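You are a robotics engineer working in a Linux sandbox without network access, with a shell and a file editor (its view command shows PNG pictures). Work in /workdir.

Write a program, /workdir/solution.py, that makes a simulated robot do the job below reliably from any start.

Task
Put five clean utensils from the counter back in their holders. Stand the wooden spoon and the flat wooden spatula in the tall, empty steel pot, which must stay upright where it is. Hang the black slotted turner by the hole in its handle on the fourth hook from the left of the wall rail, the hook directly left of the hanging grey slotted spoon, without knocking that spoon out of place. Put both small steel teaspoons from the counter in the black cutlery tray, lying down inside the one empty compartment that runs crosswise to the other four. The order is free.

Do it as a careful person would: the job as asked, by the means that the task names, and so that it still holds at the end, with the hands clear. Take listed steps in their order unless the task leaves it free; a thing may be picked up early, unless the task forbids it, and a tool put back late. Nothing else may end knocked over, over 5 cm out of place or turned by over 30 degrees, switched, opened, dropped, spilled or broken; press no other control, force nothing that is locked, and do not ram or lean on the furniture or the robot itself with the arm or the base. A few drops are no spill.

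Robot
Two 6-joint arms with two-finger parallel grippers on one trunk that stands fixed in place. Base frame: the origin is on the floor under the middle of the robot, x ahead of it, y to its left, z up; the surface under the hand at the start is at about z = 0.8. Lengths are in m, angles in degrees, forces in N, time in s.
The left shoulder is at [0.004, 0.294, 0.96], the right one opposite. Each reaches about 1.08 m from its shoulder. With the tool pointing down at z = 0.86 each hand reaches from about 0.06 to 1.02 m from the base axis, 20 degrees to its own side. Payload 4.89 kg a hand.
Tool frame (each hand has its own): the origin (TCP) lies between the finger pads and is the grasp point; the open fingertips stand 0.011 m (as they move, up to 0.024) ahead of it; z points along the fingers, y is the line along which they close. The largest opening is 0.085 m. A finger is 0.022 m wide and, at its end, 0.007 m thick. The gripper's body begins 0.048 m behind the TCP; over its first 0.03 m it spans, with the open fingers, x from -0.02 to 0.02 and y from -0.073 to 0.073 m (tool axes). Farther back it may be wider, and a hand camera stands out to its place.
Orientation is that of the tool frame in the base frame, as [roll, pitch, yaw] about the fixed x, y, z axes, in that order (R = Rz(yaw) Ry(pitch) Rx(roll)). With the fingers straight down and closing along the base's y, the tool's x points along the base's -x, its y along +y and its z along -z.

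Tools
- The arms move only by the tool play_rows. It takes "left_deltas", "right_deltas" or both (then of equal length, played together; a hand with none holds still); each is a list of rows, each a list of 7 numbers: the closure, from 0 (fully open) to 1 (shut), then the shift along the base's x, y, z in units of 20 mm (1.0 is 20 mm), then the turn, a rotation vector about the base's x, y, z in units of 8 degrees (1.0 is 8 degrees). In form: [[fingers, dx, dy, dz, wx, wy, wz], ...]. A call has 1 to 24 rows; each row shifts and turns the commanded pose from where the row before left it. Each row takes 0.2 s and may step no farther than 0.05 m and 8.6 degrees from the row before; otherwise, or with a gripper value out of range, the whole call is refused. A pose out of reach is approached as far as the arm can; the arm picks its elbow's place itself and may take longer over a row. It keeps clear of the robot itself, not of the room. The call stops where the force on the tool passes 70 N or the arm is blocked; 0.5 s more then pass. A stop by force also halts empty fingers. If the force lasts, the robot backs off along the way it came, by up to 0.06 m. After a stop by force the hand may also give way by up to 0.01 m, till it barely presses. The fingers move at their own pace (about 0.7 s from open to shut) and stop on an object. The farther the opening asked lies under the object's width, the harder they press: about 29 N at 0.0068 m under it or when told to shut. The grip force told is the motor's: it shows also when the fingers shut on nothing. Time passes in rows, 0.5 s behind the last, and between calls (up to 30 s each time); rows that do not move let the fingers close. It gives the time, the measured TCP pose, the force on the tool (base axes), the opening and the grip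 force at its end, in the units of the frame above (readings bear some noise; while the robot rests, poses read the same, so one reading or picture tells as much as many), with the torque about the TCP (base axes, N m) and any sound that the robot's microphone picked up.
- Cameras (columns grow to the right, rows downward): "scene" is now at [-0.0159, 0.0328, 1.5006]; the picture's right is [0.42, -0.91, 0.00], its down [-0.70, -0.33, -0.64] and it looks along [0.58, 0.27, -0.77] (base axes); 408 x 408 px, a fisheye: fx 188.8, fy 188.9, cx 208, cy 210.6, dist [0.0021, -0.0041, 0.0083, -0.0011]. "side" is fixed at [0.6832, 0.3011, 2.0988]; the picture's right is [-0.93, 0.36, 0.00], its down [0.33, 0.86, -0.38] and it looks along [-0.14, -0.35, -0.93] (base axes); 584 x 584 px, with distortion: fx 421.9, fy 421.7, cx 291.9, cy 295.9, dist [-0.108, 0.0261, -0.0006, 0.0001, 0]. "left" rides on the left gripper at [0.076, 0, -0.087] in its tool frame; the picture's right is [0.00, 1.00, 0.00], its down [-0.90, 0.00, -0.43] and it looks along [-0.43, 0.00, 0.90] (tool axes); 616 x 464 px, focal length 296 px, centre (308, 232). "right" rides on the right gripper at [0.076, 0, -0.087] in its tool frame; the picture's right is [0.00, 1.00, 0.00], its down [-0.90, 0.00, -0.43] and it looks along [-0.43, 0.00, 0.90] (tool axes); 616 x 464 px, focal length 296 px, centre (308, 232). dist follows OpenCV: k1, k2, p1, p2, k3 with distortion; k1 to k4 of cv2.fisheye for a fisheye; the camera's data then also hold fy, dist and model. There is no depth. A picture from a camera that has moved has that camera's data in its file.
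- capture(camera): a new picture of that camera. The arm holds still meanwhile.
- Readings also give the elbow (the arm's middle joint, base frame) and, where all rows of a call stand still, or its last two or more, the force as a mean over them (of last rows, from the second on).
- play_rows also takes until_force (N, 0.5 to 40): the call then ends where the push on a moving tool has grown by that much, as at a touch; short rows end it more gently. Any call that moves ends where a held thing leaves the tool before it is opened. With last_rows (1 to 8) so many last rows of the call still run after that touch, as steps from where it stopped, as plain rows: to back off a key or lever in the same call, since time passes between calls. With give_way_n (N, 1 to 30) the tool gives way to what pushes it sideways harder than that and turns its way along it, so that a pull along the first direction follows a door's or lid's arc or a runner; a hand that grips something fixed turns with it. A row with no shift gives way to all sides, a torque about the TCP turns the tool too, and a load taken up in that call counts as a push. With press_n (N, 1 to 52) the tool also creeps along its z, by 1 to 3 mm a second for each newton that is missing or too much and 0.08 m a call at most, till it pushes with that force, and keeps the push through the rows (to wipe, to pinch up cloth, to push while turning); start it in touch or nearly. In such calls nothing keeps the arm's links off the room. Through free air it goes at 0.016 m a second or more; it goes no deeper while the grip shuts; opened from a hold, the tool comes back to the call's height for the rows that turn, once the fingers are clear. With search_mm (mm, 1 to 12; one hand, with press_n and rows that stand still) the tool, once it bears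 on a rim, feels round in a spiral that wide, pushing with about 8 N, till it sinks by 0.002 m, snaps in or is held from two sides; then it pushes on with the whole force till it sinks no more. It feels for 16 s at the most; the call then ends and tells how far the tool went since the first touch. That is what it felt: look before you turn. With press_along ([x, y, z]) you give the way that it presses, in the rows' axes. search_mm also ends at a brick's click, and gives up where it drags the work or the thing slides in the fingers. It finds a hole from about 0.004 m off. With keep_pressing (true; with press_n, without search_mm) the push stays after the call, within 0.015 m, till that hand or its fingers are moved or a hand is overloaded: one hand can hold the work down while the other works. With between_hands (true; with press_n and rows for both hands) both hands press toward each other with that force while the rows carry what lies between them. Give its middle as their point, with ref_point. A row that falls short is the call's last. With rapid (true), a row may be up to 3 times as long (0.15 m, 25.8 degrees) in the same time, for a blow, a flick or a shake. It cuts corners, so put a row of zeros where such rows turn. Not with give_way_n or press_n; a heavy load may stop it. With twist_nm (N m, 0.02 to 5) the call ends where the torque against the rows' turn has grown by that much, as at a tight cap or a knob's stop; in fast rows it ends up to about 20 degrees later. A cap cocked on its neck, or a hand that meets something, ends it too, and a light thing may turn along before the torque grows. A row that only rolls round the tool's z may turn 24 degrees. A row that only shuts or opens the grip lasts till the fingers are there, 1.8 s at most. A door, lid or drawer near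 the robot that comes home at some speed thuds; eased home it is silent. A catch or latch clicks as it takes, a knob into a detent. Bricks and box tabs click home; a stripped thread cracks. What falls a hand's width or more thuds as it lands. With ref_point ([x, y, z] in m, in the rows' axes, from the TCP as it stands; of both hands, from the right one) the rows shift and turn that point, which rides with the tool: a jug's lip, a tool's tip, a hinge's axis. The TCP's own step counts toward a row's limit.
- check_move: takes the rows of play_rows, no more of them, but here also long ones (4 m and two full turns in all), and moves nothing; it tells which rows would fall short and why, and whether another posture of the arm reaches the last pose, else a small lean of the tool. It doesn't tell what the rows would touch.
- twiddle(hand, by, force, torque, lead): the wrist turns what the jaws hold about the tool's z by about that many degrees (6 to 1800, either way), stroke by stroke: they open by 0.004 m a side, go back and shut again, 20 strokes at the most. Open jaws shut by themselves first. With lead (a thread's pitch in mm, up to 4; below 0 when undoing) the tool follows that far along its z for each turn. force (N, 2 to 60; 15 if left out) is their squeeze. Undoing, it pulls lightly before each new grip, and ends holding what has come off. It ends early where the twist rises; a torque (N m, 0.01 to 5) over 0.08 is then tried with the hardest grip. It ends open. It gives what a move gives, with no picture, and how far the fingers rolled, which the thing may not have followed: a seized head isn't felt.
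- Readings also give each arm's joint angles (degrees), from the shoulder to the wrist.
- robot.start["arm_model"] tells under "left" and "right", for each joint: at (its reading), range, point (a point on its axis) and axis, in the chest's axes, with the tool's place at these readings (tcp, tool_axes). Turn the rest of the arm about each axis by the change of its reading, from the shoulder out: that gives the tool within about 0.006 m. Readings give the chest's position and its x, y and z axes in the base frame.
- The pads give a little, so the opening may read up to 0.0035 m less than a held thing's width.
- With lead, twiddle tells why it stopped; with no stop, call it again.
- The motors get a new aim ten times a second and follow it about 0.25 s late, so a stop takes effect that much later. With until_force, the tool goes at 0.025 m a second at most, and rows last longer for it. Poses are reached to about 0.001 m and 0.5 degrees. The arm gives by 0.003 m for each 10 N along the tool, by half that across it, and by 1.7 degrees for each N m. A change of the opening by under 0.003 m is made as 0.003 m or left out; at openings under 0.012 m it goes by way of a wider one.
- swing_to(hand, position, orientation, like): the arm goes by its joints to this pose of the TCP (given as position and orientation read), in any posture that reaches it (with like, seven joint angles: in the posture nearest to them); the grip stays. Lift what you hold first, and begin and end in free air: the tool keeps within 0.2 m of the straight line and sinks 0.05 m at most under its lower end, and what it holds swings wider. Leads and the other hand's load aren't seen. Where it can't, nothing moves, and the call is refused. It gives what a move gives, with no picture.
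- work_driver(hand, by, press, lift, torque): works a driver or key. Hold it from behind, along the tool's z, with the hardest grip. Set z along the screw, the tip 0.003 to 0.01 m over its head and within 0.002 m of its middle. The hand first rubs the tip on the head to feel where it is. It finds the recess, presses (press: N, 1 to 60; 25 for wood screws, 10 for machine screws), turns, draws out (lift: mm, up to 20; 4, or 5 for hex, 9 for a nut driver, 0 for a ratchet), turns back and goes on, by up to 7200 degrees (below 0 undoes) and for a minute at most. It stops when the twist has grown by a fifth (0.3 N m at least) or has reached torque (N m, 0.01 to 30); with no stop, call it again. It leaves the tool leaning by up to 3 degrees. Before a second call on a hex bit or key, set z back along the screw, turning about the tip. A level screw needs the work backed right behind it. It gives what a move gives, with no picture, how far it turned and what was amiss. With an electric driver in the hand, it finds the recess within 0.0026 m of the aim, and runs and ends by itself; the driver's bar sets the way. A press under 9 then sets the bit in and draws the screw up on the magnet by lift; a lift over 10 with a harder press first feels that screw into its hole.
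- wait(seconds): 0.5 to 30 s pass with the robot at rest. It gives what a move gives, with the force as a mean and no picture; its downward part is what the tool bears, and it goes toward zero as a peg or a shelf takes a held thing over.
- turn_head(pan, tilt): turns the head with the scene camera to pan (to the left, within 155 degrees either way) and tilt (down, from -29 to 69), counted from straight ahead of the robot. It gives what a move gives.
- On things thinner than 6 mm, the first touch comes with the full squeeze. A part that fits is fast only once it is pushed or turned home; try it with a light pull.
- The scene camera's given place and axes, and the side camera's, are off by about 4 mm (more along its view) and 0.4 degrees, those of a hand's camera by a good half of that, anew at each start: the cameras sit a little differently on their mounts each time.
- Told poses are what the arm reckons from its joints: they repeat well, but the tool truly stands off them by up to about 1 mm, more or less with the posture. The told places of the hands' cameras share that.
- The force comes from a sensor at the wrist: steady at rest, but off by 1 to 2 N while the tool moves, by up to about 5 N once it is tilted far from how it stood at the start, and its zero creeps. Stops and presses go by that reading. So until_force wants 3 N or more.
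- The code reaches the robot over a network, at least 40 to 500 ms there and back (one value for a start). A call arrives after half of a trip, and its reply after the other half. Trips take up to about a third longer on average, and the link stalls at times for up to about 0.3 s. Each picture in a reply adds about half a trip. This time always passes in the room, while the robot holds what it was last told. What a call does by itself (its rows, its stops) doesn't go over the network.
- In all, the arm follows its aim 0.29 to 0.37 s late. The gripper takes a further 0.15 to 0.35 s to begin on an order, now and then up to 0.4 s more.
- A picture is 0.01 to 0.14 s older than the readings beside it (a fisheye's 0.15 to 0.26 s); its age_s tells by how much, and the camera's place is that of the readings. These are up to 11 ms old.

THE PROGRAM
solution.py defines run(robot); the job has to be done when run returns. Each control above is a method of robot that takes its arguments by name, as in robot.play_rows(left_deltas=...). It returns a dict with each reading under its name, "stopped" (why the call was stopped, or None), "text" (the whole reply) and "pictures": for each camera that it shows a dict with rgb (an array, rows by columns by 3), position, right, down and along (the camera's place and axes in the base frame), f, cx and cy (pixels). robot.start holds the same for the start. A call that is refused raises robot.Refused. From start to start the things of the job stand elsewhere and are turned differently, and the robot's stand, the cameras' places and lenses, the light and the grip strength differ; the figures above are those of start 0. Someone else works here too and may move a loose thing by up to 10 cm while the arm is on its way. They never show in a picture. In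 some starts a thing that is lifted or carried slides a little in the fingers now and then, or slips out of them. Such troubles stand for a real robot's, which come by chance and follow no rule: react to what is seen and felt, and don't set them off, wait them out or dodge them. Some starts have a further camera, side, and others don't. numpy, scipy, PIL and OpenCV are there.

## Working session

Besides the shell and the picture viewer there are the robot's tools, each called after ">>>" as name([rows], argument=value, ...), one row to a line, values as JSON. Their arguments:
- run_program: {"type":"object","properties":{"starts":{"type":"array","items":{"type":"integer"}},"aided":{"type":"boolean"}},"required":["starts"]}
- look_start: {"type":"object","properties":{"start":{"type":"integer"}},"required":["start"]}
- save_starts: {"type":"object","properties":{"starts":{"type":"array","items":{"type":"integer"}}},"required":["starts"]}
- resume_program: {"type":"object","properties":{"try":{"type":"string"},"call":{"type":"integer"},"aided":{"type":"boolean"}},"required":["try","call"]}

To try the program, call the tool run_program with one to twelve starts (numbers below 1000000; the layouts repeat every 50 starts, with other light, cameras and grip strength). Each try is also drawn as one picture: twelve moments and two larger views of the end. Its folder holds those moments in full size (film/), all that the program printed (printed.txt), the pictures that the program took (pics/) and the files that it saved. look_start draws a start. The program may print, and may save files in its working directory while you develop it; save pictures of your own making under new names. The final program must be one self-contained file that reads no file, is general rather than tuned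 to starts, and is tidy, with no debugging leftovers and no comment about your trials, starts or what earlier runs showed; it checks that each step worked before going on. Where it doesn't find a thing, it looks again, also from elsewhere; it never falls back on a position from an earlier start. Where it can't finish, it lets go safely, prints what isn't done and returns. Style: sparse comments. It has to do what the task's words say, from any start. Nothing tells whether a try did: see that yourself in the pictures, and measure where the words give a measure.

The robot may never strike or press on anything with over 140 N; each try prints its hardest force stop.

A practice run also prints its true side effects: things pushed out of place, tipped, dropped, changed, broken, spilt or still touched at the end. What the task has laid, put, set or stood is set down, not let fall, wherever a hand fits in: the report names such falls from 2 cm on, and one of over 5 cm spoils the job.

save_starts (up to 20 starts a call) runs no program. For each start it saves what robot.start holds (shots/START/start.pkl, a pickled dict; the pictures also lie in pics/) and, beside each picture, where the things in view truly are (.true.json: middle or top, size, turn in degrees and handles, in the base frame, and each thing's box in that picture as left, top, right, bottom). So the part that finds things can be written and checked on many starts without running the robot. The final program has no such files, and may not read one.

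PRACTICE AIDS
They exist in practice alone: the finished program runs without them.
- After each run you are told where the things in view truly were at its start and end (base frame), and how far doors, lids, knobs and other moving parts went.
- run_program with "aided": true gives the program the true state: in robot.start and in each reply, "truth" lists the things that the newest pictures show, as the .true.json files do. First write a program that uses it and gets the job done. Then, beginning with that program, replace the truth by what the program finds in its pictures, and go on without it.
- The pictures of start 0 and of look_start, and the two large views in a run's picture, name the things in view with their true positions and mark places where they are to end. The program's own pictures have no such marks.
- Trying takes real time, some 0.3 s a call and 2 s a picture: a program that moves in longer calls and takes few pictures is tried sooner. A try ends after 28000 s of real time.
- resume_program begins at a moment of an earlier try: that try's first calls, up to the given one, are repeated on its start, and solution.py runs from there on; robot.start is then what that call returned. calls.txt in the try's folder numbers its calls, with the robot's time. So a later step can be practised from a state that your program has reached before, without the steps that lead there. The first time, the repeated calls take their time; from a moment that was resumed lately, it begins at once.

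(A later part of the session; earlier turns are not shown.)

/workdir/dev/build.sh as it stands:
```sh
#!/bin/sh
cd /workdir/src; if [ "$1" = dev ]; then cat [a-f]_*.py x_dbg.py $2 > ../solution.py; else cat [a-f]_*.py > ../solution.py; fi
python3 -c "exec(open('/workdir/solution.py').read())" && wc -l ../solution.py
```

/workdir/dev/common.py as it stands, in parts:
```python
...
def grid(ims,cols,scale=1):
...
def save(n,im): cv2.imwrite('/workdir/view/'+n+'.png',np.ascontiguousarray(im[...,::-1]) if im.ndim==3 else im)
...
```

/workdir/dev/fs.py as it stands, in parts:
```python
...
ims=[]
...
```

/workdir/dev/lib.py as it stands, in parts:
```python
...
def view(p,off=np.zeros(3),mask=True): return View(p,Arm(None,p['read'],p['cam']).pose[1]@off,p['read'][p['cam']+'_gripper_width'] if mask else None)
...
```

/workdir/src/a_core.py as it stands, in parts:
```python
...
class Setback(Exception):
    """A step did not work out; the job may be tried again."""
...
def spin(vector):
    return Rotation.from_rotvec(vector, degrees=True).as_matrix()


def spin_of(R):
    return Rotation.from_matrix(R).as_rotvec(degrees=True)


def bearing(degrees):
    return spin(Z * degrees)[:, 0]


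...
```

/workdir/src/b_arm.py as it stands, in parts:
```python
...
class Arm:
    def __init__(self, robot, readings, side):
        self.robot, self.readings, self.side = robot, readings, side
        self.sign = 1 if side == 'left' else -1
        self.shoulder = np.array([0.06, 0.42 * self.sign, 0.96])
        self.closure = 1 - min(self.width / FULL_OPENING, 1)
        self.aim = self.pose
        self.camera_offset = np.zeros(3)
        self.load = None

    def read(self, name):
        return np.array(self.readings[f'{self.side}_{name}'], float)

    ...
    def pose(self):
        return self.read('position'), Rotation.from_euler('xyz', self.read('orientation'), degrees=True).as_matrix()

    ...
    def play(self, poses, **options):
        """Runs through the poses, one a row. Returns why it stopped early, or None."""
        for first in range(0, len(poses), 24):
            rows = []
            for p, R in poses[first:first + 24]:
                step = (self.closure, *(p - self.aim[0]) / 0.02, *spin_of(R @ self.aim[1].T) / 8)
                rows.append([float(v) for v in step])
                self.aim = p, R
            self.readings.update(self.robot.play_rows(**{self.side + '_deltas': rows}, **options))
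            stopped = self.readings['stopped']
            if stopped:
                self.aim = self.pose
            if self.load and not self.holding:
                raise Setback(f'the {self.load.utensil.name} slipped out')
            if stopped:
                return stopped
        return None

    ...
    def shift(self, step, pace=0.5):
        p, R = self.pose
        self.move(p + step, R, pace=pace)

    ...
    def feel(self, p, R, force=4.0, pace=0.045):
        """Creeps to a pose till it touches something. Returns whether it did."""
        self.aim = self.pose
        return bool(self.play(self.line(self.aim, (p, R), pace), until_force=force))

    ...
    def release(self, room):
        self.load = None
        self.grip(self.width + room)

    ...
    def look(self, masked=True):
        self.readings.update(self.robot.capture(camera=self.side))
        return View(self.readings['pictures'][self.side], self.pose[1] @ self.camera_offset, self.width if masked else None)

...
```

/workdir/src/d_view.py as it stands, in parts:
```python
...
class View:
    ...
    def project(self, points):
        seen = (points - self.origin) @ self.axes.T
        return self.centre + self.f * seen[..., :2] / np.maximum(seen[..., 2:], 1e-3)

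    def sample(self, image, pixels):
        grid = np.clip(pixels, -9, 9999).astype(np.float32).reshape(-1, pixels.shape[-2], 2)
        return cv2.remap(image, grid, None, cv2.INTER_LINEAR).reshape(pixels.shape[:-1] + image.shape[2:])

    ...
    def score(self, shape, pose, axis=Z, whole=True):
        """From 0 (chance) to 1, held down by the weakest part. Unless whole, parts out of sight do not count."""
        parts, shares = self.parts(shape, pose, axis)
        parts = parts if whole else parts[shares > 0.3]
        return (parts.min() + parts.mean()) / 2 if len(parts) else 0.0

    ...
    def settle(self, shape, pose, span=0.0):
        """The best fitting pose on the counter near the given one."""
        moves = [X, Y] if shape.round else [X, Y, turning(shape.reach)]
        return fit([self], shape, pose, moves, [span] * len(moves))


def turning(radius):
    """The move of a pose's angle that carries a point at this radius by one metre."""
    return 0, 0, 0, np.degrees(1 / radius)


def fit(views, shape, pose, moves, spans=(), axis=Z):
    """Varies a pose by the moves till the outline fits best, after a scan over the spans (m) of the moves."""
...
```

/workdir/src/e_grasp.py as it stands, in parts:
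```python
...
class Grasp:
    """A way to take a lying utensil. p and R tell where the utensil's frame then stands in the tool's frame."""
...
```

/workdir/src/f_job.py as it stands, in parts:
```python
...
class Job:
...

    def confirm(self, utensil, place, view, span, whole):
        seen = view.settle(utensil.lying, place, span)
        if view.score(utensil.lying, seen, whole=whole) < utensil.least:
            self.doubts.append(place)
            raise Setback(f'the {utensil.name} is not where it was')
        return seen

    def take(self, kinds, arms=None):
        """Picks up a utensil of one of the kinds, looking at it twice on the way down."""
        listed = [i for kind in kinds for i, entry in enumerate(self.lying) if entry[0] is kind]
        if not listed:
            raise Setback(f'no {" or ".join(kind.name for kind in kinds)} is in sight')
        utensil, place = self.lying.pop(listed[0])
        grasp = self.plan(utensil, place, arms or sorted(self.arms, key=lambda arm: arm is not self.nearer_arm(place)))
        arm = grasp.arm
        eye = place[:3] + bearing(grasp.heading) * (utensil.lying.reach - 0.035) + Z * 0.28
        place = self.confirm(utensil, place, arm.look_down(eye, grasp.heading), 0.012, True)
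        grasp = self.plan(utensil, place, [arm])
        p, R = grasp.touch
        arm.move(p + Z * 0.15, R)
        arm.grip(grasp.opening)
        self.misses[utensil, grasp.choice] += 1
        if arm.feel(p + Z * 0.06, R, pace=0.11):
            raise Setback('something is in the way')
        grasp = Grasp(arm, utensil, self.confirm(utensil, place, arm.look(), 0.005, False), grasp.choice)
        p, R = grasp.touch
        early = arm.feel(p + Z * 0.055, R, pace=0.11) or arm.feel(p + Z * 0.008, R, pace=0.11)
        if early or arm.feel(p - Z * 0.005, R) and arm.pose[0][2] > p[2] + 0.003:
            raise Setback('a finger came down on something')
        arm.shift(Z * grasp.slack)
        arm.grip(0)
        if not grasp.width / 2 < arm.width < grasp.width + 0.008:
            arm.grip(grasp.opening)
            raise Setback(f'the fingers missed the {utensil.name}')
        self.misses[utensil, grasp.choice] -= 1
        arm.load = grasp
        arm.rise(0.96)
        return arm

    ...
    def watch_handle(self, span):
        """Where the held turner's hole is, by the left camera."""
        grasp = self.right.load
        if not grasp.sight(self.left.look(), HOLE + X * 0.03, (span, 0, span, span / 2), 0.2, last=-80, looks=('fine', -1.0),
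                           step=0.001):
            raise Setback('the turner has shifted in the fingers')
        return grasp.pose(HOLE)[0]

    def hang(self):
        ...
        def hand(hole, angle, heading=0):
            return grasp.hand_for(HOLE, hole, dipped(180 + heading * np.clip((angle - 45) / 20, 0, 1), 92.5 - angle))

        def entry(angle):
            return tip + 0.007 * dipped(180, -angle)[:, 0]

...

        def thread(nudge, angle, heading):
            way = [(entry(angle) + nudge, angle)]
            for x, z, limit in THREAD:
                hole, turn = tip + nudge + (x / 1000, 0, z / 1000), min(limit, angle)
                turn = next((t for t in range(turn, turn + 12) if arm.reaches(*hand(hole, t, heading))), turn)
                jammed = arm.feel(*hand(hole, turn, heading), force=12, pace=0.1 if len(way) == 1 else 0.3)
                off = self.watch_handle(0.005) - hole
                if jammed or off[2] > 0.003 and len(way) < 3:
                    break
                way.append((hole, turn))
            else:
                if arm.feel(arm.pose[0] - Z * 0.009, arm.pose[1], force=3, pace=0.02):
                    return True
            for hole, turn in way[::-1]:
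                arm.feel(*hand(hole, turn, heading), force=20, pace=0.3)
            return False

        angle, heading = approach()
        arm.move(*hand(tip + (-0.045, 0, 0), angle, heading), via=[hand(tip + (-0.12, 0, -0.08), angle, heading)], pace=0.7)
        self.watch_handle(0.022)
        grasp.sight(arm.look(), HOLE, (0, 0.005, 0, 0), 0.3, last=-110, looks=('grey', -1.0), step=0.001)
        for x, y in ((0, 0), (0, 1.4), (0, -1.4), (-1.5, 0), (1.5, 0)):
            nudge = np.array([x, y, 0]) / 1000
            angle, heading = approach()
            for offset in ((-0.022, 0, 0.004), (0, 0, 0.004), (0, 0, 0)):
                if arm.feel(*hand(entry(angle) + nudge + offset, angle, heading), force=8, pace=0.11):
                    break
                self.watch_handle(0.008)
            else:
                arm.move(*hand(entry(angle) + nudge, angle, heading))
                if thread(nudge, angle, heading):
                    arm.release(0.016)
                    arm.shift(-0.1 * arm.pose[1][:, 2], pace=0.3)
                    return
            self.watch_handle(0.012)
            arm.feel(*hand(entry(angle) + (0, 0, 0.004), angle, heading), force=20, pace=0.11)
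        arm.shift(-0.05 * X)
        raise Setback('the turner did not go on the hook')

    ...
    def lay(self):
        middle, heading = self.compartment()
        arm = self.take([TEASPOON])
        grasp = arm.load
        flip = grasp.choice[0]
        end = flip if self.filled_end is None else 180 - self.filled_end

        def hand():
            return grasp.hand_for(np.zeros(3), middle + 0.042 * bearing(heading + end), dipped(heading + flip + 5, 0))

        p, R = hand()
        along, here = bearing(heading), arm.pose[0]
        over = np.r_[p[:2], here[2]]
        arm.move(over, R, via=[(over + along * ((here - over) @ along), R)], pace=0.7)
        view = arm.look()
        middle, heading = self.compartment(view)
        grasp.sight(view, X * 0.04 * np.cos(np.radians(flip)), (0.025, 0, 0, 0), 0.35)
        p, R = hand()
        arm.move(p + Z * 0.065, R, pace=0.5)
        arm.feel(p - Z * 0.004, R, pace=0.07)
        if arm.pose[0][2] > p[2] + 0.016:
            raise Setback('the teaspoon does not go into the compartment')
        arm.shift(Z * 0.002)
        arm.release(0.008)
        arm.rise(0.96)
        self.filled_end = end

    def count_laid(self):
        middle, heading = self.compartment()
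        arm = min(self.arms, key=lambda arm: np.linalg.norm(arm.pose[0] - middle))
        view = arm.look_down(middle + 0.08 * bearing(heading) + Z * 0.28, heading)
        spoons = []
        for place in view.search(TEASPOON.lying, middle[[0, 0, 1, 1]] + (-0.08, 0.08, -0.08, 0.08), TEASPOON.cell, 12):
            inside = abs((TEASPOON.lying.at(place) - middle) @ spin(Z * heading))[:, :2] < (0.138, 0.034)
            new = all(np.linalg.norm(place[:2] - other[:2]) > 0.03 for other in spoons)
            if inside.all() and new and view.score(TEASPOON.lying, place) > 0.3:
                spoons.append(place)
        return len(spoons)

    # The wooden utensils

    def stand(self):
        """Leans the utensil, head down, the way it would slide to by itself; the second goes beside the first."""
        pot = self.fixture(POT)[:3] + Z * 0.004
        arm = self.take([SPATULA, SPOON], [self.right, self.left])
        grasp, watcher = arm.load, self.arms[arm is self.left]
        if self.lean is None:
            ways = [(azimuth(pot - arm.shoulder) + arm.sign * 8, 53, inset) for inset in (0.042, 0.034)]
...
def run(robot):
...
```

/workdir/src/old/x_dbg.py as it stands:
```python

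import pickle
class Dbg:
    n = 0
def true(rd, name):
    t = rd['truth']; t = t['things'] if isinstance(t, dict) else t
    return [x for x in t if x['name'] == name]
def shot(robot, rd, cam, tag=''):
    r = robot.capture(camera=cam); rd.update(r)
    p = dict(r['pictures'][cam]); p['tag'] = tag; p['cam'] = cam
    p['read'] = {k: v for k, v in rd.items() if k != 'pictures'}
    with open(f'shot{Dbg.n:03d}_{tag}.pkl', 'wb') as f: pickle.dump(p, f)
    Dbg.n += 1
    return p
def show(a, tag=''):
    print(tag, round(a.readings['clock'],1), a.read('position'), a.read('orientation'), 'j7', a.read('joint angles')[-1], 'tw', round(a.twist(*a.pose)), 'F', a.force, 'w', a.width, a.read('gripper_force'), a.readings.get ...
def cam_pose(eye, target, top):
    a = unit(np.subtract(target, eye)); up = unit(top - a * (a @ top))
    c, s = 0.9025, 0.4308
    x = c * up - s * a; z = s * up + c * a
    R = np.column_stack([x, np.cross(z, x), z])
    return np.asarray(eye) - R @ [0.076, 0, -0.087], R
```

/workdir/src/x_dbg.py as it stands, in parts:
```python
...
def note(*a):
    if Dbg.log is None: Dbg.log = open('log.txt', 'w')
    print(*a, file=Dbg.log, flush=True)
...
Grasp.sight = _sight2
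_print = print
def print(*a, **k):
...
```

View /workdir/view/a.png

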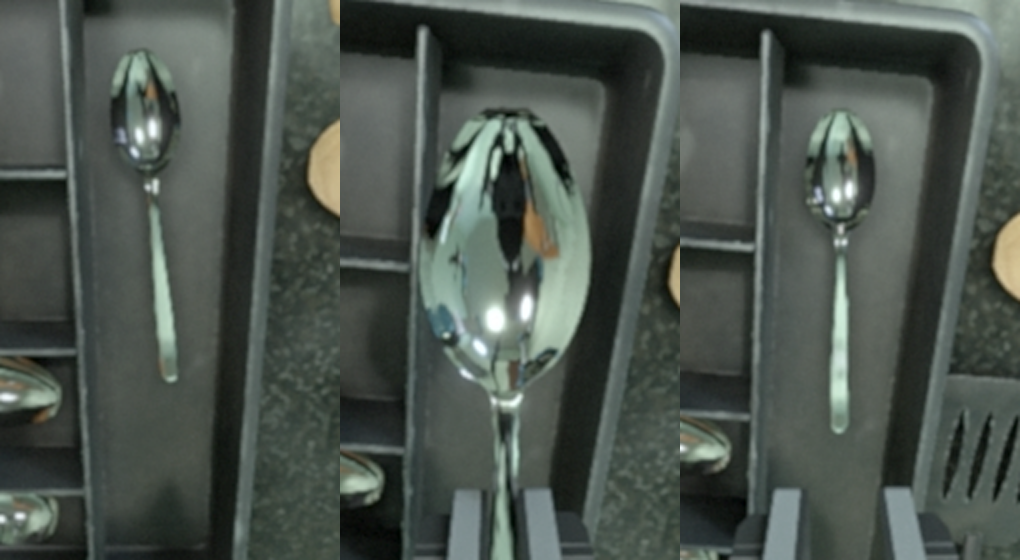

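```bash
cd /workdir/src; python3 - <<'E'
def sub(f,a,b):
    s=open(f).read(); assert s.count(a)==1,(f,a,s.count(a)); open(f,'w').write(s.replace(a,b))
sub('b_arm.py','''            stopped = self.readings['stopped']
            if stopped:
                self.aim = self.pose
''','''            stopped = self.readings['stopped']
            # The arm comes to rest a little off its aim, so only a share of a small miss is put down to the aim.
            miss, turn = self.pose[0] - self.aim[0], spin_of(self.pose[1] @ self.aim[1].T)
            share = 1 if stopped or np.linalg.norm(miss) > 0.0025 or np.linalg.norm(turn) > 1.5 else 0.25
            self.aim = self.aim[0] + share * miss, spin(share * turn) @ self.aim[1]
''')
sub('b_arm.py','''        self.aim = self.pose
        stops =''','''        stops =''')
sub('b_arm.py','''        self.aim = self.pose
        return bool''','''        return bool''')
sub('f_job.py','''    def confirm(self, utensil, place, view, span, whole):
        seen = view.settle(utensil.lying, place, span)
        if view.score(utensil.lying, seen, whole=whole) < utensil.least:
            self.doubts.append(place)
            raise Setback(f'the {utensil.name} is not where it was')
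        return seen
''','''    def confirm(self, utensil, place, view, whole):
        """The utensil's place in a closer view. Where only a part shows, its place lengthwise is left as it was."""
        if whole:
            seen = view.settle(utensil.lying, place, 0.012)
        else:
            seen = fit([view], utensil.lying, place, [bearing(place[3] + 90), turning(utensil.lying.reach)], [0.005] * 2)
        if view.score(utensil.lying, seen, whole=whole) < utensil.least:
            self.doubts.append(place)
            raise Setback(f'the {utensil.name} is not where it was')
        return seen

    def miss(self, grasp, reason):
        self.misses[grasp.utensil, grasp.choice] += 1
        return Setback(f'{reason} at the {grasp.utensil.name}')
''')
sub('f_job.py',"grasp.heading), 0.012, True)","grasp.heading), whole=True)")
sub('f_job.py','''        self.misses[utensil, grasp.choice] += 1
        if arm.feel(p + Z * 0.06, R, pace=0.11):
            raise Setback('something is in the way')
        grasp = Grasp(arm, utensil, self.confirm(utensil, place, arm.look(), 0.005, False), grasp.choice)''','''        if arm.feel(p + Z * 0.06, R, pace=0.11):
            raise self.miss(grasp, 'something is in the way')
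        grasp = Grasp(arm, utensil, self.confirm(utensil, place, arm.look(), whole=False), grasp.choice)''')
sub('f_job.py','''        early = arm.feel(p + Z * 0.055, R, pace=0.11) or arm.feel(p + Z * 0.008, R, pace=0.11)
        if early or arm.feel(p - Z * 0.005, R) and arm.pose[0][2] > p[2] + 0.003:
            raise Setback('a finger came down on something')''','''        if not arm.feel(p + Z * 0.008, R, pace=0.11):
            arm.feel(p - Z * 0.005, R)
        if arm.pose[0][2] > p[2] + 0.003:
            raise self.miss(grasp, 'a finger came down on something')''')
sub('f_job.py','''            raise Setback(f'the fingers missed the {utensil.name}')
        self.misses[utensil, grasp.choice] -= 1
''','''            raise self.miss(grasp, 'the grip failed')
''')
sub('f_job.py',"(0.025, 0, 0, 0), 0.35)","(0.025, 0, 0, 0), 0.25, looks=('grey', 0.0))")
s=open('f_job.py').read()
a=s.index("        spoons = []\n"); b=s.index("    # The wooden utensils")
s=s[:a]+'''        grid = np.stack(np.meshgrid(np.arange(-0.122, 0.123, 0.002), np.arange(-0.02, 0.021, 0.001), [0.004]), -1)[:, :, 0]
        floor = view.sample(cv2.GaussianBlur(view.images['grey'], (0, 0), 1), view.project(middle + grid @ spin(Z * -heading)))
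        covered = 0.002 * (np.ptp(floor, axis=0) > 0.45).sum()
        return int(np.digitize(covered, (0.09, 0.17)))

'''+s[b:]
s=s.replace('''    def count_laid(self):
''','''    def count_laid(self):
        """Counts by the length over which the compartment's plain floor is covered."""
''')
a=s.index("            for offset in ((-0.022"); b=s.index("            self.watch_handle(0.012)")
s=s[:a]+'''            if poise(nudge, angle, heading) and thread(nudge, angle, heading):
                arm.release(0.016)
                arm.shift(-0.1 * arm.pose[1][:, 2], pace=0.3)
                return
'''+s[b:]
s=s.replace('''        def thread(nudge''','''        def poise(nudge, angle, heading):
            for offset in ((-0.022, 0, 0.004), (0, 0, 0.004), 0, 0, 0, 0):
                if arm.feel(*hand(entry(angle) + nudge + offset, angle, heading), force=8, pace=0.11):
                    return False
                if np.linalg.norm(self.watch_handle(0.008) - entry(angle) - nudge) < 0.0012:
                    break
            return True

        def thread(nudge''')
open('f_job.py','w').write(s)
sub('x_dbg.py',"_print = print",'''_dig = np.digitize
class _NP:
    def __getattr__(s, k): return getattr(_np, k)
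    def digitize(s, v, b): note('   covered', v); return _dig(v, b)
_np = np; np = _NP()
_print = print''')
E
../dev/build.sh dev; cat > ../dev/lg.sh <<'E'
#!/bin/sh
# brief log
grep -E "${2:-^PRINT|^plan|covered|confirm|sight_hook<|count_(hung|stood)<|fixture<|sight<(stand|lay)}" /workdir/runs/$1/log.txt | grep -v '^[0-9]' | sed 's/   score //; s/<[a-z_]* / /; s/  */ /g' | cut -c1-${3:-110}
E
chmod +x ../dev/lg.sh
```

```text
1015 ../solution.py
```

>>> run_program(starts=[1,2,3,4,5,6])

```text
start 1: the program ran to its end; ended at 753 s after 317 calls; force stops 0; side effects: none; picture: runs/014_start1/film.png
truly, at the start (base frame, m): wooden spoon middle [0.387, 0.269, 0.808], turned -89.0 degrees; oil pot top [0.524, 0.265, 0.804], turned -40.0 degrees; wooden spatula middle [0.29, 0.17, 0.806], turned -90.0 degrees; turner middle [0.59, 0.04, 0.81], turned -180.0 degrees; fourth utensil rail hook top [0.937, -0.007, 1.405], turned -90.0 degrees; teaspoon middle [0.55, 0.13, 0.807], turned -180.0 degrees; cutlery tray top [0.44, -0.042, 0.804], turned 0.0 degrees; teaspoon middle [0.63, -0.211, 0.807], turned -95.0 degrees; slotted spoon middle [0.938, -0.1, 1.247], turned 173.0 degrees; spoon middle [0.486, -0.243, 0.813], turned -96.0 degrees; soup spoon middle [0.555, -0.243, 0.813], turned -96.0 degrees; sponge middle [0.538, -0.395, 0.816]; cutlery tray middle [0.44, -0.18, 0.825], turned 0.0 degrees; fork middle [0.419, -0.213, 0.815], turned 89.0 degrees; soup spoon middle [0.529, -0.183, 0.813], turned 84.0 degrees; spoon middle [0.462, -0.183, 0.813], turned 84.0 degrees
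truly, at the end (base frame, m): wooden spoon middle [0.557, 0.285, 0.932], turned -152.0 degrees; oil pot top [0.524, 0.265, 0.804], turned -40.0 degrees; wooden spatula middle [0.556, 0.303, 0.914], turned -133.0 degrees; turner middle [0.937, -0.007, 1.246], turned 7.0 degrees; fourth utensil rail hook top [0.937, -0.007, 1.405], turned -90.0 degrees; teaspoon middle [0.4, -0.043, 0.811], turned -174.0 degrees; cutlery tray top [0.44, -0.042, 0.804], turned 0.0 degrees; teaspoon middle [0.614, -0.114, 0.807], turned -94.0 degrees; slotted spoon middle [0.938, -0.1, 1.247], turned 173.0 degrees; right burner knob middle [0.561, 0.607, 0.858], turned to -0.0 degrees (shut 0.0, open 170.0); pan support middle [0.682, 0.561, 0.912], turned -94.0 degrees; middle burner knob middle [0.567, 0.77, 0.858], turned to -0.0 degrees (shut 0.0, open 170.0); sponge middle [0.538, -0.395, 0.816]; fried thigh middle [0.665, 0.789, 0.938], turned -90.0 degrees; fried drumstick middle [0.615, 0.838, 0.936], turned -90.0 degrees; mesh colander middle [0.659, 0.848, 0.945], turned -90.0 degrees
truly, parts that move: right burner knob turns from 0 (shut) to 170 (open) degrees: -0 at the start, -0 to -0 on the way, -0 at the end; middle burner knob turns from 0 (shut) to 170 (open) degrees: -0 at the start, -0 to -0 on the way, -0 at the end; kitchen scale tare button slides from 0 (shut) to 2 (open) mm: -0 at the start, -0 to -0 on the way, -0 at the end; socket switch turns from -7 (shut) to 7 (open) degrees: -7 at the start, -7 to -7 on the way, -7 at the end; top right unit drawer slides from 0 (shut) to 595 (open) mm: 0 at the start, 0 to 0 on the way, 0 at the end; second socket switch turns from -7 (shut) to 7 (open) degrees: 7 at the start, 7 to 7 on the way, 7 at the end
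Done: the turner on its hook
Setback: the grip failed at the teaspoon
Setback: the teaspoon is not where it was
Setback: the teaspoon is not where it was
Setback: the teaspoon is not where it was
Setback: the teaspoon is not where it was
Setback: the teaspoon is not where it was
Not done: both teaspoons in the tray
Done: the wooden spoon and spatula in the pot

start 2: the program ran to its end; ended at 556 s after 232 calls; force stops 0; side effects: none; picture: runs/014_start2/film.png
truly, at the start (base frame, m): wooden spoon middle [0.32, 0.12, 0.808], turned -90.0 degrees; oil pot top [0.554, 0.218, 0.804], turned 5.0 degrees; wooden spatula middle [0.235, 0.168, 0.806], turned 84.0 degrees; turner middle [0.54, -0.01, 0.81], turned -180.0 degrees; fourth utensil rail hook top [0.887, -0.057, 1.405], turned -90.0 degrees; teaspoon middle [0.566, 0.096, 0.807], turned 170.0 degrees; cutlery tray top [0.39, -0.092, 0.804], turned 0.0 degrees; teaspoon middle [0.598, -0.154, 0.807], turned 93.0 degrees; slotted spoon middle [0.888, -0.15, 1.247], turned 173.0 degrees; soup spoon middle [0.505, -0.293, 0.813], turned -96.0 degrees; soup spoon middle [0.479, -0.233, 0.813], turned 84.0 degrees; spoon middle [0.436, -0.293, 0.813], turned -96.0 degrees; cutlery tray middle [0.39, -0.23, 0.825], turned 0.0 degrees; spoon middle [0.412, -0.233, 0.813], turned 84.0 degrees; fork middle [0.369, -0.263, 0.815], turned 89.0 degrees; sponge middle [0.488, -0.445, 0.816]
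truly, at the end (base frame, m): wooden spoon middle [0.585, 0.233, 0.931], turned -157.0 degrees; oil pot top [0.549, 0.218, 0.804], turned 4.0 degrees; wooden spatula middle [0.582, 0.254, 0.914], turned -134.0 degrees; turner middle [0.888, -0.057, 1.246], turned -16.0 degrees; fourth utensil rail hook top [0.887, -0.057, 1.405], turned -90.0 degrees; teaspoon middle [0.357, -0.094, 0.811], turned -162.0 degrees; cutlery tray top [0.39, -0.092, 0.804], turned 0.0 degrees; teaspoon middle [0.598, -0.154, 0.807], turned 93.0 degrees; slotted spoon middle [0.888, -0.15, 1.247], turned 173.0 degrees; right burner knob middle [0.511, 0.557, 0.858], turned to -0.0 degrees (shut 0.0, open 170.0); pan support middle [0.632, 0.511, 0.912], turned -94.0 degrees; fried thigh middle [0.615, 0.739, 0.938], turned -90.0 degrees; sponge middle [0.488, -0.445, 0.816]; mesh colander middle [0.609, 0.798, 0.945], turned -90.0 degrees; onion sliver middle [0.673, 0.647, 0.896], turned 82.0 degrees; fried drumstick middle [0.631, 0.797, 0.938], turned -90.0 degrees
truly, parts that move: right burner knob turns from 0 (shut) to 170 (open) degrees: -0 at the start, -0 to -0 on the way, -0 at the end; middle burner knob turns from 0 (shut) to 170 (open) degrees: -0 at the start, -0 to -0 on the way, -0 at the end; socket switch turns from -7 (shut) to 7 (open) degrees: -7 at the start, -7 to -7 on the way, -7 at the end; second socket switch turns from -7 (shut) to 7 (open) degrees: 7 at the start, 7 to 7 on the way, 7 at the end; kitchen scale tare button slides from 0 (shut) to 2 (open) mm: -0 at the start, -0 to -0 on the way, -0 at the end; top right unit drawer slides from 0 (shut) to 595 (open) mm: 0 at the start, 0 to 0 on the way, 0 at the end
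Done: the turner on its hook
Setback: the teaspoon is not where it was
Setback: the teaspoon is not where it was
Setback: the teaspoon is not where it was
Done: both teaspoons in the tray
Done: the wooden spoon and spatula in the pot

start 3: the program ran to its end; ended at 433 s after 195 calls; force stops 0; side effects: none; picture: runs/014_start3/film.png
truly, at the start (base frame, m): wooden spoon middle [0.368, 0.134, 0.808], turned -93.0 degrees; oil pot top [0.561, 0.162, 0.804], turned 152.0 degrees; wooden spatula middle [0.29, 0.07, 0.806], turned -90.0 degrees; turner middle [0.59, -0.06, 0.81], turned -180.0 degrees; fourth utensil rail hook top [0.937, -0.107, 1.405], turned -90.0 degrees; teaspoon middle [0.55, 0.03, 0.807], turned -180.0 degrees; cutlery tray top [0.44, -0.142, 0.804], turned 0.0 degrees; teaspoon middle [0.625, -0.224, 0.807], turned 90.0 degrees; slotted spoon middle [0.938, -0.2, 1.247], turned 173.0 degrees
truly, at the end (base frame, m): wooden spoon middle [0.597, 0.18, 0.932], turned -159.0 degrees; oil pot top [0.561, 0.162, 0.804], turned 152.0 degrees; wooden spatula middle [0.597, 0.196, 0.914], turned -139.0 degrees; turner middle [0.937, -0.107, 1.246], turned -13.0 degrees; fourth utensil rail hook top [0.937, -0.107, 1.405], turned -90.0 degrees; teaspoon middle [0.399, -0.142, 0.811], turned -169.0 degrees; cutlery tray top [0.44, -0.142, 0.804], turned 0.0 degrees; teaspoon middle [0.481, -0.14, 0.811], turned -22.0 degrees; slotted spoon middle [0.938, -0.2, 1.247], turned 173.0 degrees; right burner knob middle [0.561, 0.507, 0.858], turned to -0.0 degrees (shut 0.0, open 170.0); middle burner knob middle [0.567, 0.67, 0.858], turned to -0.0 degrees (shut 0.0, open 170.0); fried drumstick middle [0.615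, 0.738, 0.936], turned -90.0 degrees; fried thigh middle [0.665, 0.689, 0.938], turned -90.0 degrees; sponge middle [0.538, -0.495, 0.816]; mesh colander middle [0.659, 0.748, 0.945], turned -90.0 degrees; pan support middle [0.682, 0.461, 0.912], turned -94.0 degrees
truly, parts that move: right burner knob turns from 0 (shut) to 170 (open) degrees: -0 at the start, -0 to -0 on the way, -0 at the end; middle burner knob turns from 0 (shut) to 170 (open) degrees: -0 at the start, -0 to -0 on the way, -0 at the end; top right unit drawer slides from 0 (shut) to 595 (open) mm: 0 at the start, 0 to 0 on the way, 0 at the end; socket switch turns from -7 (shut) to 7 (open) degrees: -7 at the start, -7 to -7 on the way, -7 at the end; second socket switch turns from -7 (shut) to 7 (open) degrees: 7 at the start, 7 to 7 on the way, 7 at the end; kitchen scale tare button slides from 0 (shut) to 2 (open) mm: -0 at the start, -0 to -0 on the way, -0 at the end
Done: the turner on its hook
Done: both teaspoons in the tray
Setback: the wooden spoon slipped out
Done: the wooden spoon and spatula in the pot

start 4: the program ran to its end; ended at 808 s after 310 calls; force stops 0; side effects: none; picture: runs/014_start4/film.png
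truly, at the start (base frame, m): wooden spoon middle [0.32, 0.12, 0.808], turned -90.0 degrees; oil pot top [0.5, 0.28, 0.804], turned -160.0 degrees; wooden spatula middle [0.24, 0.12, 0.806], turned -90.0 degrees; turner middle [0.522, 0.028, 0.81], turned 177.0 degrees; fourth utensil rail hook top [0.887, -0.057, 1.405], turned -90.0 degrees; teaspoon middle [0.473, 0.108, 0.807], turned 0.0 degrees; cutlery tray top [0.39, -0.092, 0.804], turned 0.0 degrees; teaspoon middle [0.615, -0.16, 0.807], turned 110.0 degrees; slotted spoon middle [0.888, -0.15, 1.247], turned 173.0 degrees
truly, at the end (base frame, m): wooden spoon middle [0.533, 0.298, 0.931], turned -151.0 degrees; oil pot top [0.5, 0.28, 0.804], turned -160.0 degrees; wooden spatula middle [0.53, 0.319, 0.914], turned -131.0 degrees; turner middle [0.888, -0.057, 1.246], turned -15.0 degrees; fourth utensil rail hook top [0.887, -0.057, 1.405], turned -90.0 degrees; teaspoon middle [0.473, 0.108, 0.807], turned 0.0 degrees; cutlery tray top [0.39, -0.092, 0.804], turned 0.0 degrees; teaspoon middle [0.349, -0.093, 0.811], turned -175.0 degrees; slotted spoon middle [0.888, -0.15, 1.247], turned 173.0 degrees; right burner knob middle [0.511, 0.557, 0.858], turned to -0.0 degrees (shut 0.0, open 170.0); middle burner knob middle [0.517, 0.72, 0.858], turned to -0.0 degrees (shut 0.0, open 170.0); pan support middle [0.632, 0.511, 0.912], turned -94.0 degrees; sponge middle [0.488, -0.445, 0.816]; mesh colander middle [0.612, 0.801, 0.945], turned -94.0 degrees; onion sliver middle [0.673, 0.647, 0.896], turned 82.0 degrees; spoon middle [0.435, -0.293, 0.813], turned -96.0 degrees
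truly, parts that move: right burner knob turns from 0 (shut) to 170 (open) degrees: -0 at the start, -0 to -0 on the way, -0 at the end; middle burner knob turns from 0 (shut) to 170 (open) degrees: -0 at the start, -0 to -0 on the way, -0 at the end; socket switch turns from -7 (shut) to 7 (open) degrees: -7 at the start, -7 to -7 on the way, -7 at the end; kitchen scale tare button slides from 0 (shut) to 2 (open) mm: -0 at the start, -0 to -0 on the way, -0 at the end; top right unit drawer slides from 0 (shut) to 595 (open) mm: 0 at the start, 0 to 0 on the way, 0 at the end; second socket switch turns from -7 (shut) to 7 (open) degrees: 7 at the start, 7 to 7 on the way, 7 at the end
Done: the turner on its hook
Setback: the teaspoon is not where it was
Setback: the teaspoon is not where it was
Setback: the teaspoon is not where it was
Setback: the teaspoon is not where it was
Setback: the teaspoon is not where it was
Setback: the teaspoon is not where it was
Not done: both teaspoons in the tray
Done: the wooden spoon and spatula in the pot

start 5: the program ran to its end; ended at 515 s after 240 calls; force stops 0; side effects: none; picture: runs/014_start5/film.png
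truly, at the start (base frame, m): wooden spoon middle [0.32, 0.07, 0.808], turned -90.0 degrees; oil pot top [0.542, 0.191, 0.804], turned 88.0 degrees; wooden spatula middle [0.24, 0.07, 0.806], turned -90.0 degrees; turner middle [0.54, -0.06, 0.81], turned 180.0 degrees; fourth utensil rail hook top [0.887, -0.107, 1.405], turned -90.0 degrees; teaspoon middle [0.477, 0.062, 0.807], turned -29.0 degrees; cutlery tray top [0.39, -0.142, 0.804], turned 0.0 degrees; teaspoon middle [0.571, -0.308, 0.807], turned 92.0 degrees; slotted spoon middle [0.888, -0.2, 1.247], turned 173.0 degrees; pan support middle [0.632, 0.461, 0.912], turned -94.0 degrees; steel pot for used oil middle [0.542, 0.191, 0.858], turned 88.0 degrees; right burner knob middle [0.511, 0.507, 0.858], turned to -0.0 degrees (shut 0.0, open 170.0)
truly, at the end (base frame, m): wooden spoon middle [0.578, 0.21, 0.932], turned -156.0 degrees; oil pot top [0.542, 0.191, 0.804], turned 89.0 degrees; wooden spatula middle [0.577, 0.226, 0.914], turned -136.0 degrees; turner middle [0.889, -0.107, 1.246], turned -8.0 degrees; fourth utensil rail hook top [0.887, -0.107, 1.405], turned -90.0 degrees; teaspoon middle [0.456, -0.148, 0.811], turned 9.0 degrees; cutlery tray top [0.39, -0.142, 0.804], turned 0.0 degrees; teaspoon middle [0.356, -0.138, 0.811], turned 169.0 degrees; slotted spoon middle [0.888, -0.2, 1.247], turned 173.0 degrees; right burner knob middle [0.511, 0.507, 0.858], turned to -0.0 degrees (shut 0.0, open 170.0); fried drumstick middle [0.565, 0.738, 0.936], turned -90.0 degrees; middle burner knob middle [0.517, 0.67, 0.858], turned to -0.0 degrees (shut 0.0, open 170.0); fried thigh middle [0.616, 0.689, 0.938], turned -90.0 degrees; mesh colander middle [0.609, 0.748, 0.945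], turned -90.0 degrees; sponge middle [0.488, -0.495, 0.816]; pan support middle [0.632, 0.461, 0.912], turned -94.0 degrees
truly, parts that move: right burner knob turns from 0 (shut) to 170 (open) degrees: -0 at the start, -0 to -0 on the way, -0 at the end; middle burner knob turns from 0 (shut) to 170 (open) degrees: -0 at the start, -0 to -0 on the way, -0 at the end; socket switch turns from -7 (shut) to 7 (open) degrees: -7 at the start, -7 to -7 on the way, -7 at the end; second socket switch turns from -7 (shut) to 7 (open) degrees: 7 at the start, 7 to 7 on the way, 7 at the end; top right unit drawer slides from 0 (shut) to 595 (open) mm: 0 at the start, 0 to 0 on the way, 0 at the end; second right unit drawer slides from 0 (shut) to 595 (open) mm: 0 at the start, 0 to 0 on the way, 0 at the end; kitchen scale tare button slides from 0 (shut) to 2 (open) mm: -0 at the start, -0 to -0 on the way, -0 at the end
Setback: the hook is out of reach with this grip
Done: the turner on its hook
Done: both teaspoons in the tray
Done: the wooden spoon and spatula in the pot

start 6: the program ran to its end; ended at 1014 s after 384 calls; force stops 0; side effects: none; picture: runs/014_start6/film.png
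truly, at the start (base frame, m): wooden spoon middle [0.32, 0.12, 0.808], turned -90.0 degrees; oil pot top [0.452, 0.269, 0.804], turned 101.0 degrees; wooden spatula middle [0.24, 0.12, 0.806], turned -90.0 degrees; turner middle [0.54, -0.01, 0.81], turned 180.0 degrees; fourth utensil rail hook top [0.887, -0.057, 1.405], turned -90.0 degrees; teaspoon middle [0.523, 0.108, 0.807], turned 126.0 degrees; cutlery tray top [0.39, -0.092, 0.804], turned 0.0 degrees; teaspoon middle [0.636, -0.241, 0.807], turned -76.0 degrees; slotted spoon middle [0.888, -0.15, 1.247], turned 173.0 degrees
truly, at the end (base frame, m): wooden spoon middle [0.484, 0.292, 0.931], turned -147.0 degrees; oil pot top [0.452, 0.269, 0.804], turned 101.0 degrees; wooden spatula middle [0.48, 0.31, 0.914], turned -127.0 degrees; turner middle [0.889, -0.057, 1.246], turned -10.0 degrees; fourth utensil rail hook top [0.887, -0.057, 1.405], turned -90.0 degrees; teaspoon middle [0.523, 0.108, 0.807], turned 126.0 degrees; cutlery tray top [0.39, -0.092, 0.804], turned 0.0 degrees; teaspoon middle [0.636, -0.241, 0.807], turned -76.0 degrees; slotted spoon middle [0.888, -0.15, 1.247], turned 173.0 degrees; right burner knob middle [0.511, 0.557, 0.858], turned to -0.0 degrees (shut 0.0, open 170.0); middle burner knob middle [0.517, 0.72, 0.858], turned to -0.0 degrees (shut 0.0, open 170.0); pan support middle [0.632, 0.511, 0.912], turned -94.0 degrees; fried thigh middle [0.616, 0.739, 0.938], turned -90.0 degrees; fried drumstick middle [0.565, 0.788, 0.936], turned -90.0 degrees; sponge middle [0.488, -0.445, 0.816]; mesh colander middle [0.609, 0.798, 0.945], turned -90.0 degrees
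truly, parts that move: right burner knob turns from 0 (shut) to 170 (open) degrees: -0 at the start, -0 to -0 on the way, -0 at the end; middle burner knob turns from 0 (shut) to 170 (open) degrees: -0 at the start, -0 to -0 on the way, -0 at the end; socket switch turns from -7 (shut) to 7 (open) degrees: -7 at the start, -7 to -7 on the way, -7 at the end; second socket switch turns from -7 (shut) to 7 (open) degrees: 7 at the start, 7 to 7 on the way, 7 at the end; kitchen scale tare button slides from 0 (shut) to 2 (open) mm: -0 at the start, -0 to -0 on the way, -0 at the end; top right unit drawer slides from 0 (shut) to 595 (open) mm: 0 at the start, 0 to 0 on the way, 0 at the end
Setback: the turner slipped out
Done: the turner on its hook
Setback: the teaspoon is not where it was
Setback: the teaspoon is not where it was
Setback: the teaspoon is not where it was
Setback: the teaspoon is not where it was
Setback: the teaspoon is not where it was
Setback: the teaspoon is not where it was
Setback: the teaspoon is not where it was
Not done: both teaspoons in the tray
Setback: the wooden spoon slipped out
Done: the wooden spoon and spatula in the pot
```

```bash
cd /workdir; for s in 1 2 4 6; do echo == $s; dev/lg.sh 014_start$s '^plan teas|covered|confirm|sight<lay|^shot.*(take|lay|laid)|find 0.07|PRINT' 130 | awk '/Done: the turner/{f=1} /both teas/{f=0} f' | grep -v PRINT | sed 's/plan teaspoon/P/; s/ 0\.8 / /; s/ take / /' | head -24 | tr '\n' ';' | cut -c1-1500; echo; done
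```

```text
== 1
P [ 0.5498 0.1307 181.0404] left (0, -0.01, (0, -8)) 10.7;shot 27 left;confirm 0.59 [ 0.55 0.1291 180.8044];P [ 0.55 0.1291 180.8044] left (0, -0.01, (0, -8)) 10.7;shot 28 left;confirm 0.61 [ 0.55 0.1294 180.4409];shot 29 lay left;sight 0.36 [ 0.3552 -0.0445 0.9331 0. ];shot 30 count_laid left; covered 0.12;P [ 0.6296 -0.2103 265.0344] right (0, -0.01, (0, -8)) 10.0;shot 31 right;confirm 0.81 [ 0.6274 -0.2112 265.4244];P [ 0.6274 -0.2112 265.4244] right (0, -0.01, (0, -15)) 9.4;shot 32 right;confirm 0.78 [ 0.6283 -0.2112 264.939 ];shot 33 count_laid right; covered 0.138;find 0.07 6.6 2.00@(0.555,-0.259,267) 1.94@(0.463,-0.178,86) 1.81@(0.532,-0.163,85) 1.41@(0.490,-0.261,269) 1.18@(0.614,-0.115,264;P [ 0.6143 -0.1148 264.3854] right (0, -0.019, (0, -15)) 6.7;shot 40 right;confirm 0.58 [ 0.6111 -0.1143 263.9939];P [ 0.6111 -0.1143 263.9939] right (0, -0.019, (0, -15)) 3.7;shot 41 right;

== 2
P [ 0.5975 -0.1537 92.7308] right (180, -0.01, (0, 0)) 11.6;shot 27 right;confirm 0.7 [ 0.5968 -0.1539 93.6641];P [ 0.5968 -0.1539 93.6641] right (180, -0.01, (0, 0)) 11.6;shot 28 right;confirm 0.41 [ 0.597 -0.1538 93.2408];shot 29 count_laid right; covered 0.05;find 0.07 6.1 4.09@(0.596,-0.154,93) 3.10@(0.564,0.097,171) 2.02@(0.479,-0.218,84) 1.30@(0.410,-0.220,87) 1.04@(0.437,-0.318,267);P [ 0.5639 0.0966 171.0568] left (0, -0.019, (0, -15)) 9.2;shot 36 left;confirm 0.58 [ 0.5669 0.0961 170.2695];P [ 0.5669 0.0961 170.2695] left (0, -0.01, (0, -15)) 9.4;shot 37 left;confirm 0.68 [ 0.5668 0.0958 170.2695];shot 38 lay left;sight 0.38 [ 0.2995 -0.0963 0.9304 0. ];shot 39 count_laid left; covered 0.15;P [ 0.5962 -0.1536 93.3715] right (180, -0.01, (0, 0)) 11.6;shot 40 right;confirm 0.68 [ 0.5967 -0.1541 93.5276];P [ 0.5967 -0.1541 93.5276] right (180, -0.01, (0, 0)) 11.6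;shot 41 right;

== 4
P [ 0.6166 -0.1586 110.3177] right (0, -0.01, (0, 0)) 11.6;shot 27 right;confirm 0.71 [ 0.6136 -0.1597 110.1611];P [ 0.6136 -0.1597 110.1611] right (0, -0.01, (0, 0)) 11.6;shot 28 right;confirm 0.56 [ 0.6139 -0.1596 110.1611];shot 29 lay right;sight 0.5 [ 0.3084 -0.0967 0.9343 0. ];shot 30 count_laid right; covered 0.146;P [0.4721 0.1072 0.1064] left (180, -0.01, (0, 0)) 11.9;shot 31 left;confirm 0.54 [0.4769 0.1087 0.9634];P [0.4769 0.1087 0.9634] left (180, -0.01, (0, 0)) 11.9;shot 32 left;confirm 0.19 [0.4769 0.1082 0.0753];shot 33 count_laid right; covered 0.148;find 0.07 6.3 3.18@(0.473,0.107,1) 1.85@(0.480,-0.218,84) 1.45@(0.413,-0.215,87) 1.27@(0.438,-0.320,267) 0.72@(0.408,-0.279,269);P [0.473 0.1072 0.7022] left (180, -0.01, (0, 0)) 11.9;shot 40 left;confirm 0.51 [ 0.4728 0.1079 -0.1546];P [ 0.4728 0.1079 -0.1546] left (180, -0.01, (0, 0)) 11.9;shot 41 left;

== 6
P [ 0.6339 -0.2424 284.8092] right (180, -0.01, (0, 0)) 11.6;shot 38 right;confirm 0.68 [ 0.6352 -0.2406 284.8092];P [ 0.6352 -0.2406 284.8092] right (180, -0.01, (0, 0)) 11.6;shot 39 right;confirm 0.39 [ 0.6354 -0.2406 284.9677];shot 40 count_laid right; covered 0.016;find 0.07 9.7 3.79@(0.633,-0.242,285) 1.97@(0.523,0.109,127) 1.88@(0.480,-0.223,84) 1.46@(0.433,-0.313,267) 0.94@(0.507,-0.314,269;P [ 0.5227 0.1086 127.1829] left (0, -0.01, (0, 0)) 11.8;shot 49 left;confirm 0.24 [ 0.5216 0.1067 127.3401];shot 50 count_laid right; covered 0.018000000000000002;find 0.07 8.9 3.41@(0.633,-0.243,284) 2.40@(0.524,0.107,128) 1.62@(0.477,-0.220,85) 1.36@(0.434,-0.316,267) 1.31@(0.507,-0.314,270;P [ 0.633 -0.2429 284.3795] right (180, -0.01, (0, 0)) 11.6;shot 59 right;confirm 0.69 [ 0.635 -0.2411 284.768 ];P [ 0.635 -0.2411 284.768 ] right (180, -0.01, (0, 0)) 11.6;shot 60 right;confirm 0.44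 [ 0.6356 -0.2409 284.9255];shot 61 count_laid right; covered 0.026000000000000002;find 0.07 8.1 3.76@(0.634,-0.243,284) 2.77@(0.521,0.106,128) 1.67@(0.483,-0.217,84) 1.46@(0.434,-0.313,268) 1.41@(0.412,-0.219,85);
```

```bash
cd /workdir/dev; cat > mf.py <<'E'
"""mf.py cols scale RUN:idx[:zoom] ..."""
import sys,subprocess
from common import *
cols=int(sys.argv[1]); ims=[]
for t in sys.argv[3:]:
    r,i=t.split(':',1); subprocess.run(['python3','/workdir/dev/fs.py',r,i,'1',sys.argv[2]],check=True); ims.append(cv2.imread('/workdir/view/a.png')[...,::-1])
save('a',grid(ims,cols))
E
python3 mf.py 4 0.55 014_start2:27:2 014_start2:28:1.5 014_start4:31:2 014_start4:32:1.5 014_start6:39:1.5 014_start6:49:2 014_start1:32:1.5 014_start1:41:1.5; cd ..; grep -A7 '^shot 32' runs/014_start1/log.txt | cut -c1-150; grep covered runs/014_start[1-6]/log.txt | cut -c15- | awk '{printf "%s %.3f; ",substr($1,1,1),$3}'
```

```text
shot 32 take right
   score confirm<take 0.78 [  0.6283  -0.2112   0.8    264.939 ]
196 r feel<take [ 0.6336 -0.2017  0.836 ] err [-0.8  0.   0.4] F [-0.1 -0.6  1. ] w 0.0211 j7 -78.5  
198 r feel<take [ 0.6338 -0.2018  0.8268] err [-0.6 -0.1  4.2] F [-1.2 -0.2  1.2] w 0.0211 j7 -78.5 stopped in row 7 (right hand): the force on the to
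199 r move<take [ 0.6339 -0.2019  0.8279] err [ 0.1 -0.1  0.4] F [-1.  -0.2  0.7] w 0.0211 j7 -78.5  
201 r grip<take [ 0.6339 -0.202   0.828 ] err [ 0.1 -0.2  0.4] F [-0.6  0.5  1. ] w 0.0 j7 -78.1  
202 r grip<take [ 0.6339 -0.202   0.8279] err [ 0.1 -0.1  0.2] F [-0.7  0.2  1.1] w 0.0221 j7 -78.1  
PRINT Setback: the grip failed at the teaspoon
1 0.120; 1 0.138; 1 0.144; 1 0.146; 1 0.142; 1 0.142; 1 0.144; 2 0.050; 2 0.150; 2 0.166; 2 0.172; 3 0.124; 3 0.218; 4 0.146; 4 0.148; 4 0.148; 4 0.144; 4 0.144; 4 0.148; 4 0.148; 5 0.136; 5 0.246; 6 0.016; 6 0.018; 6 0.026; 6 0.016; 6 0.018; 6 0.018; 6 0.018; 
```

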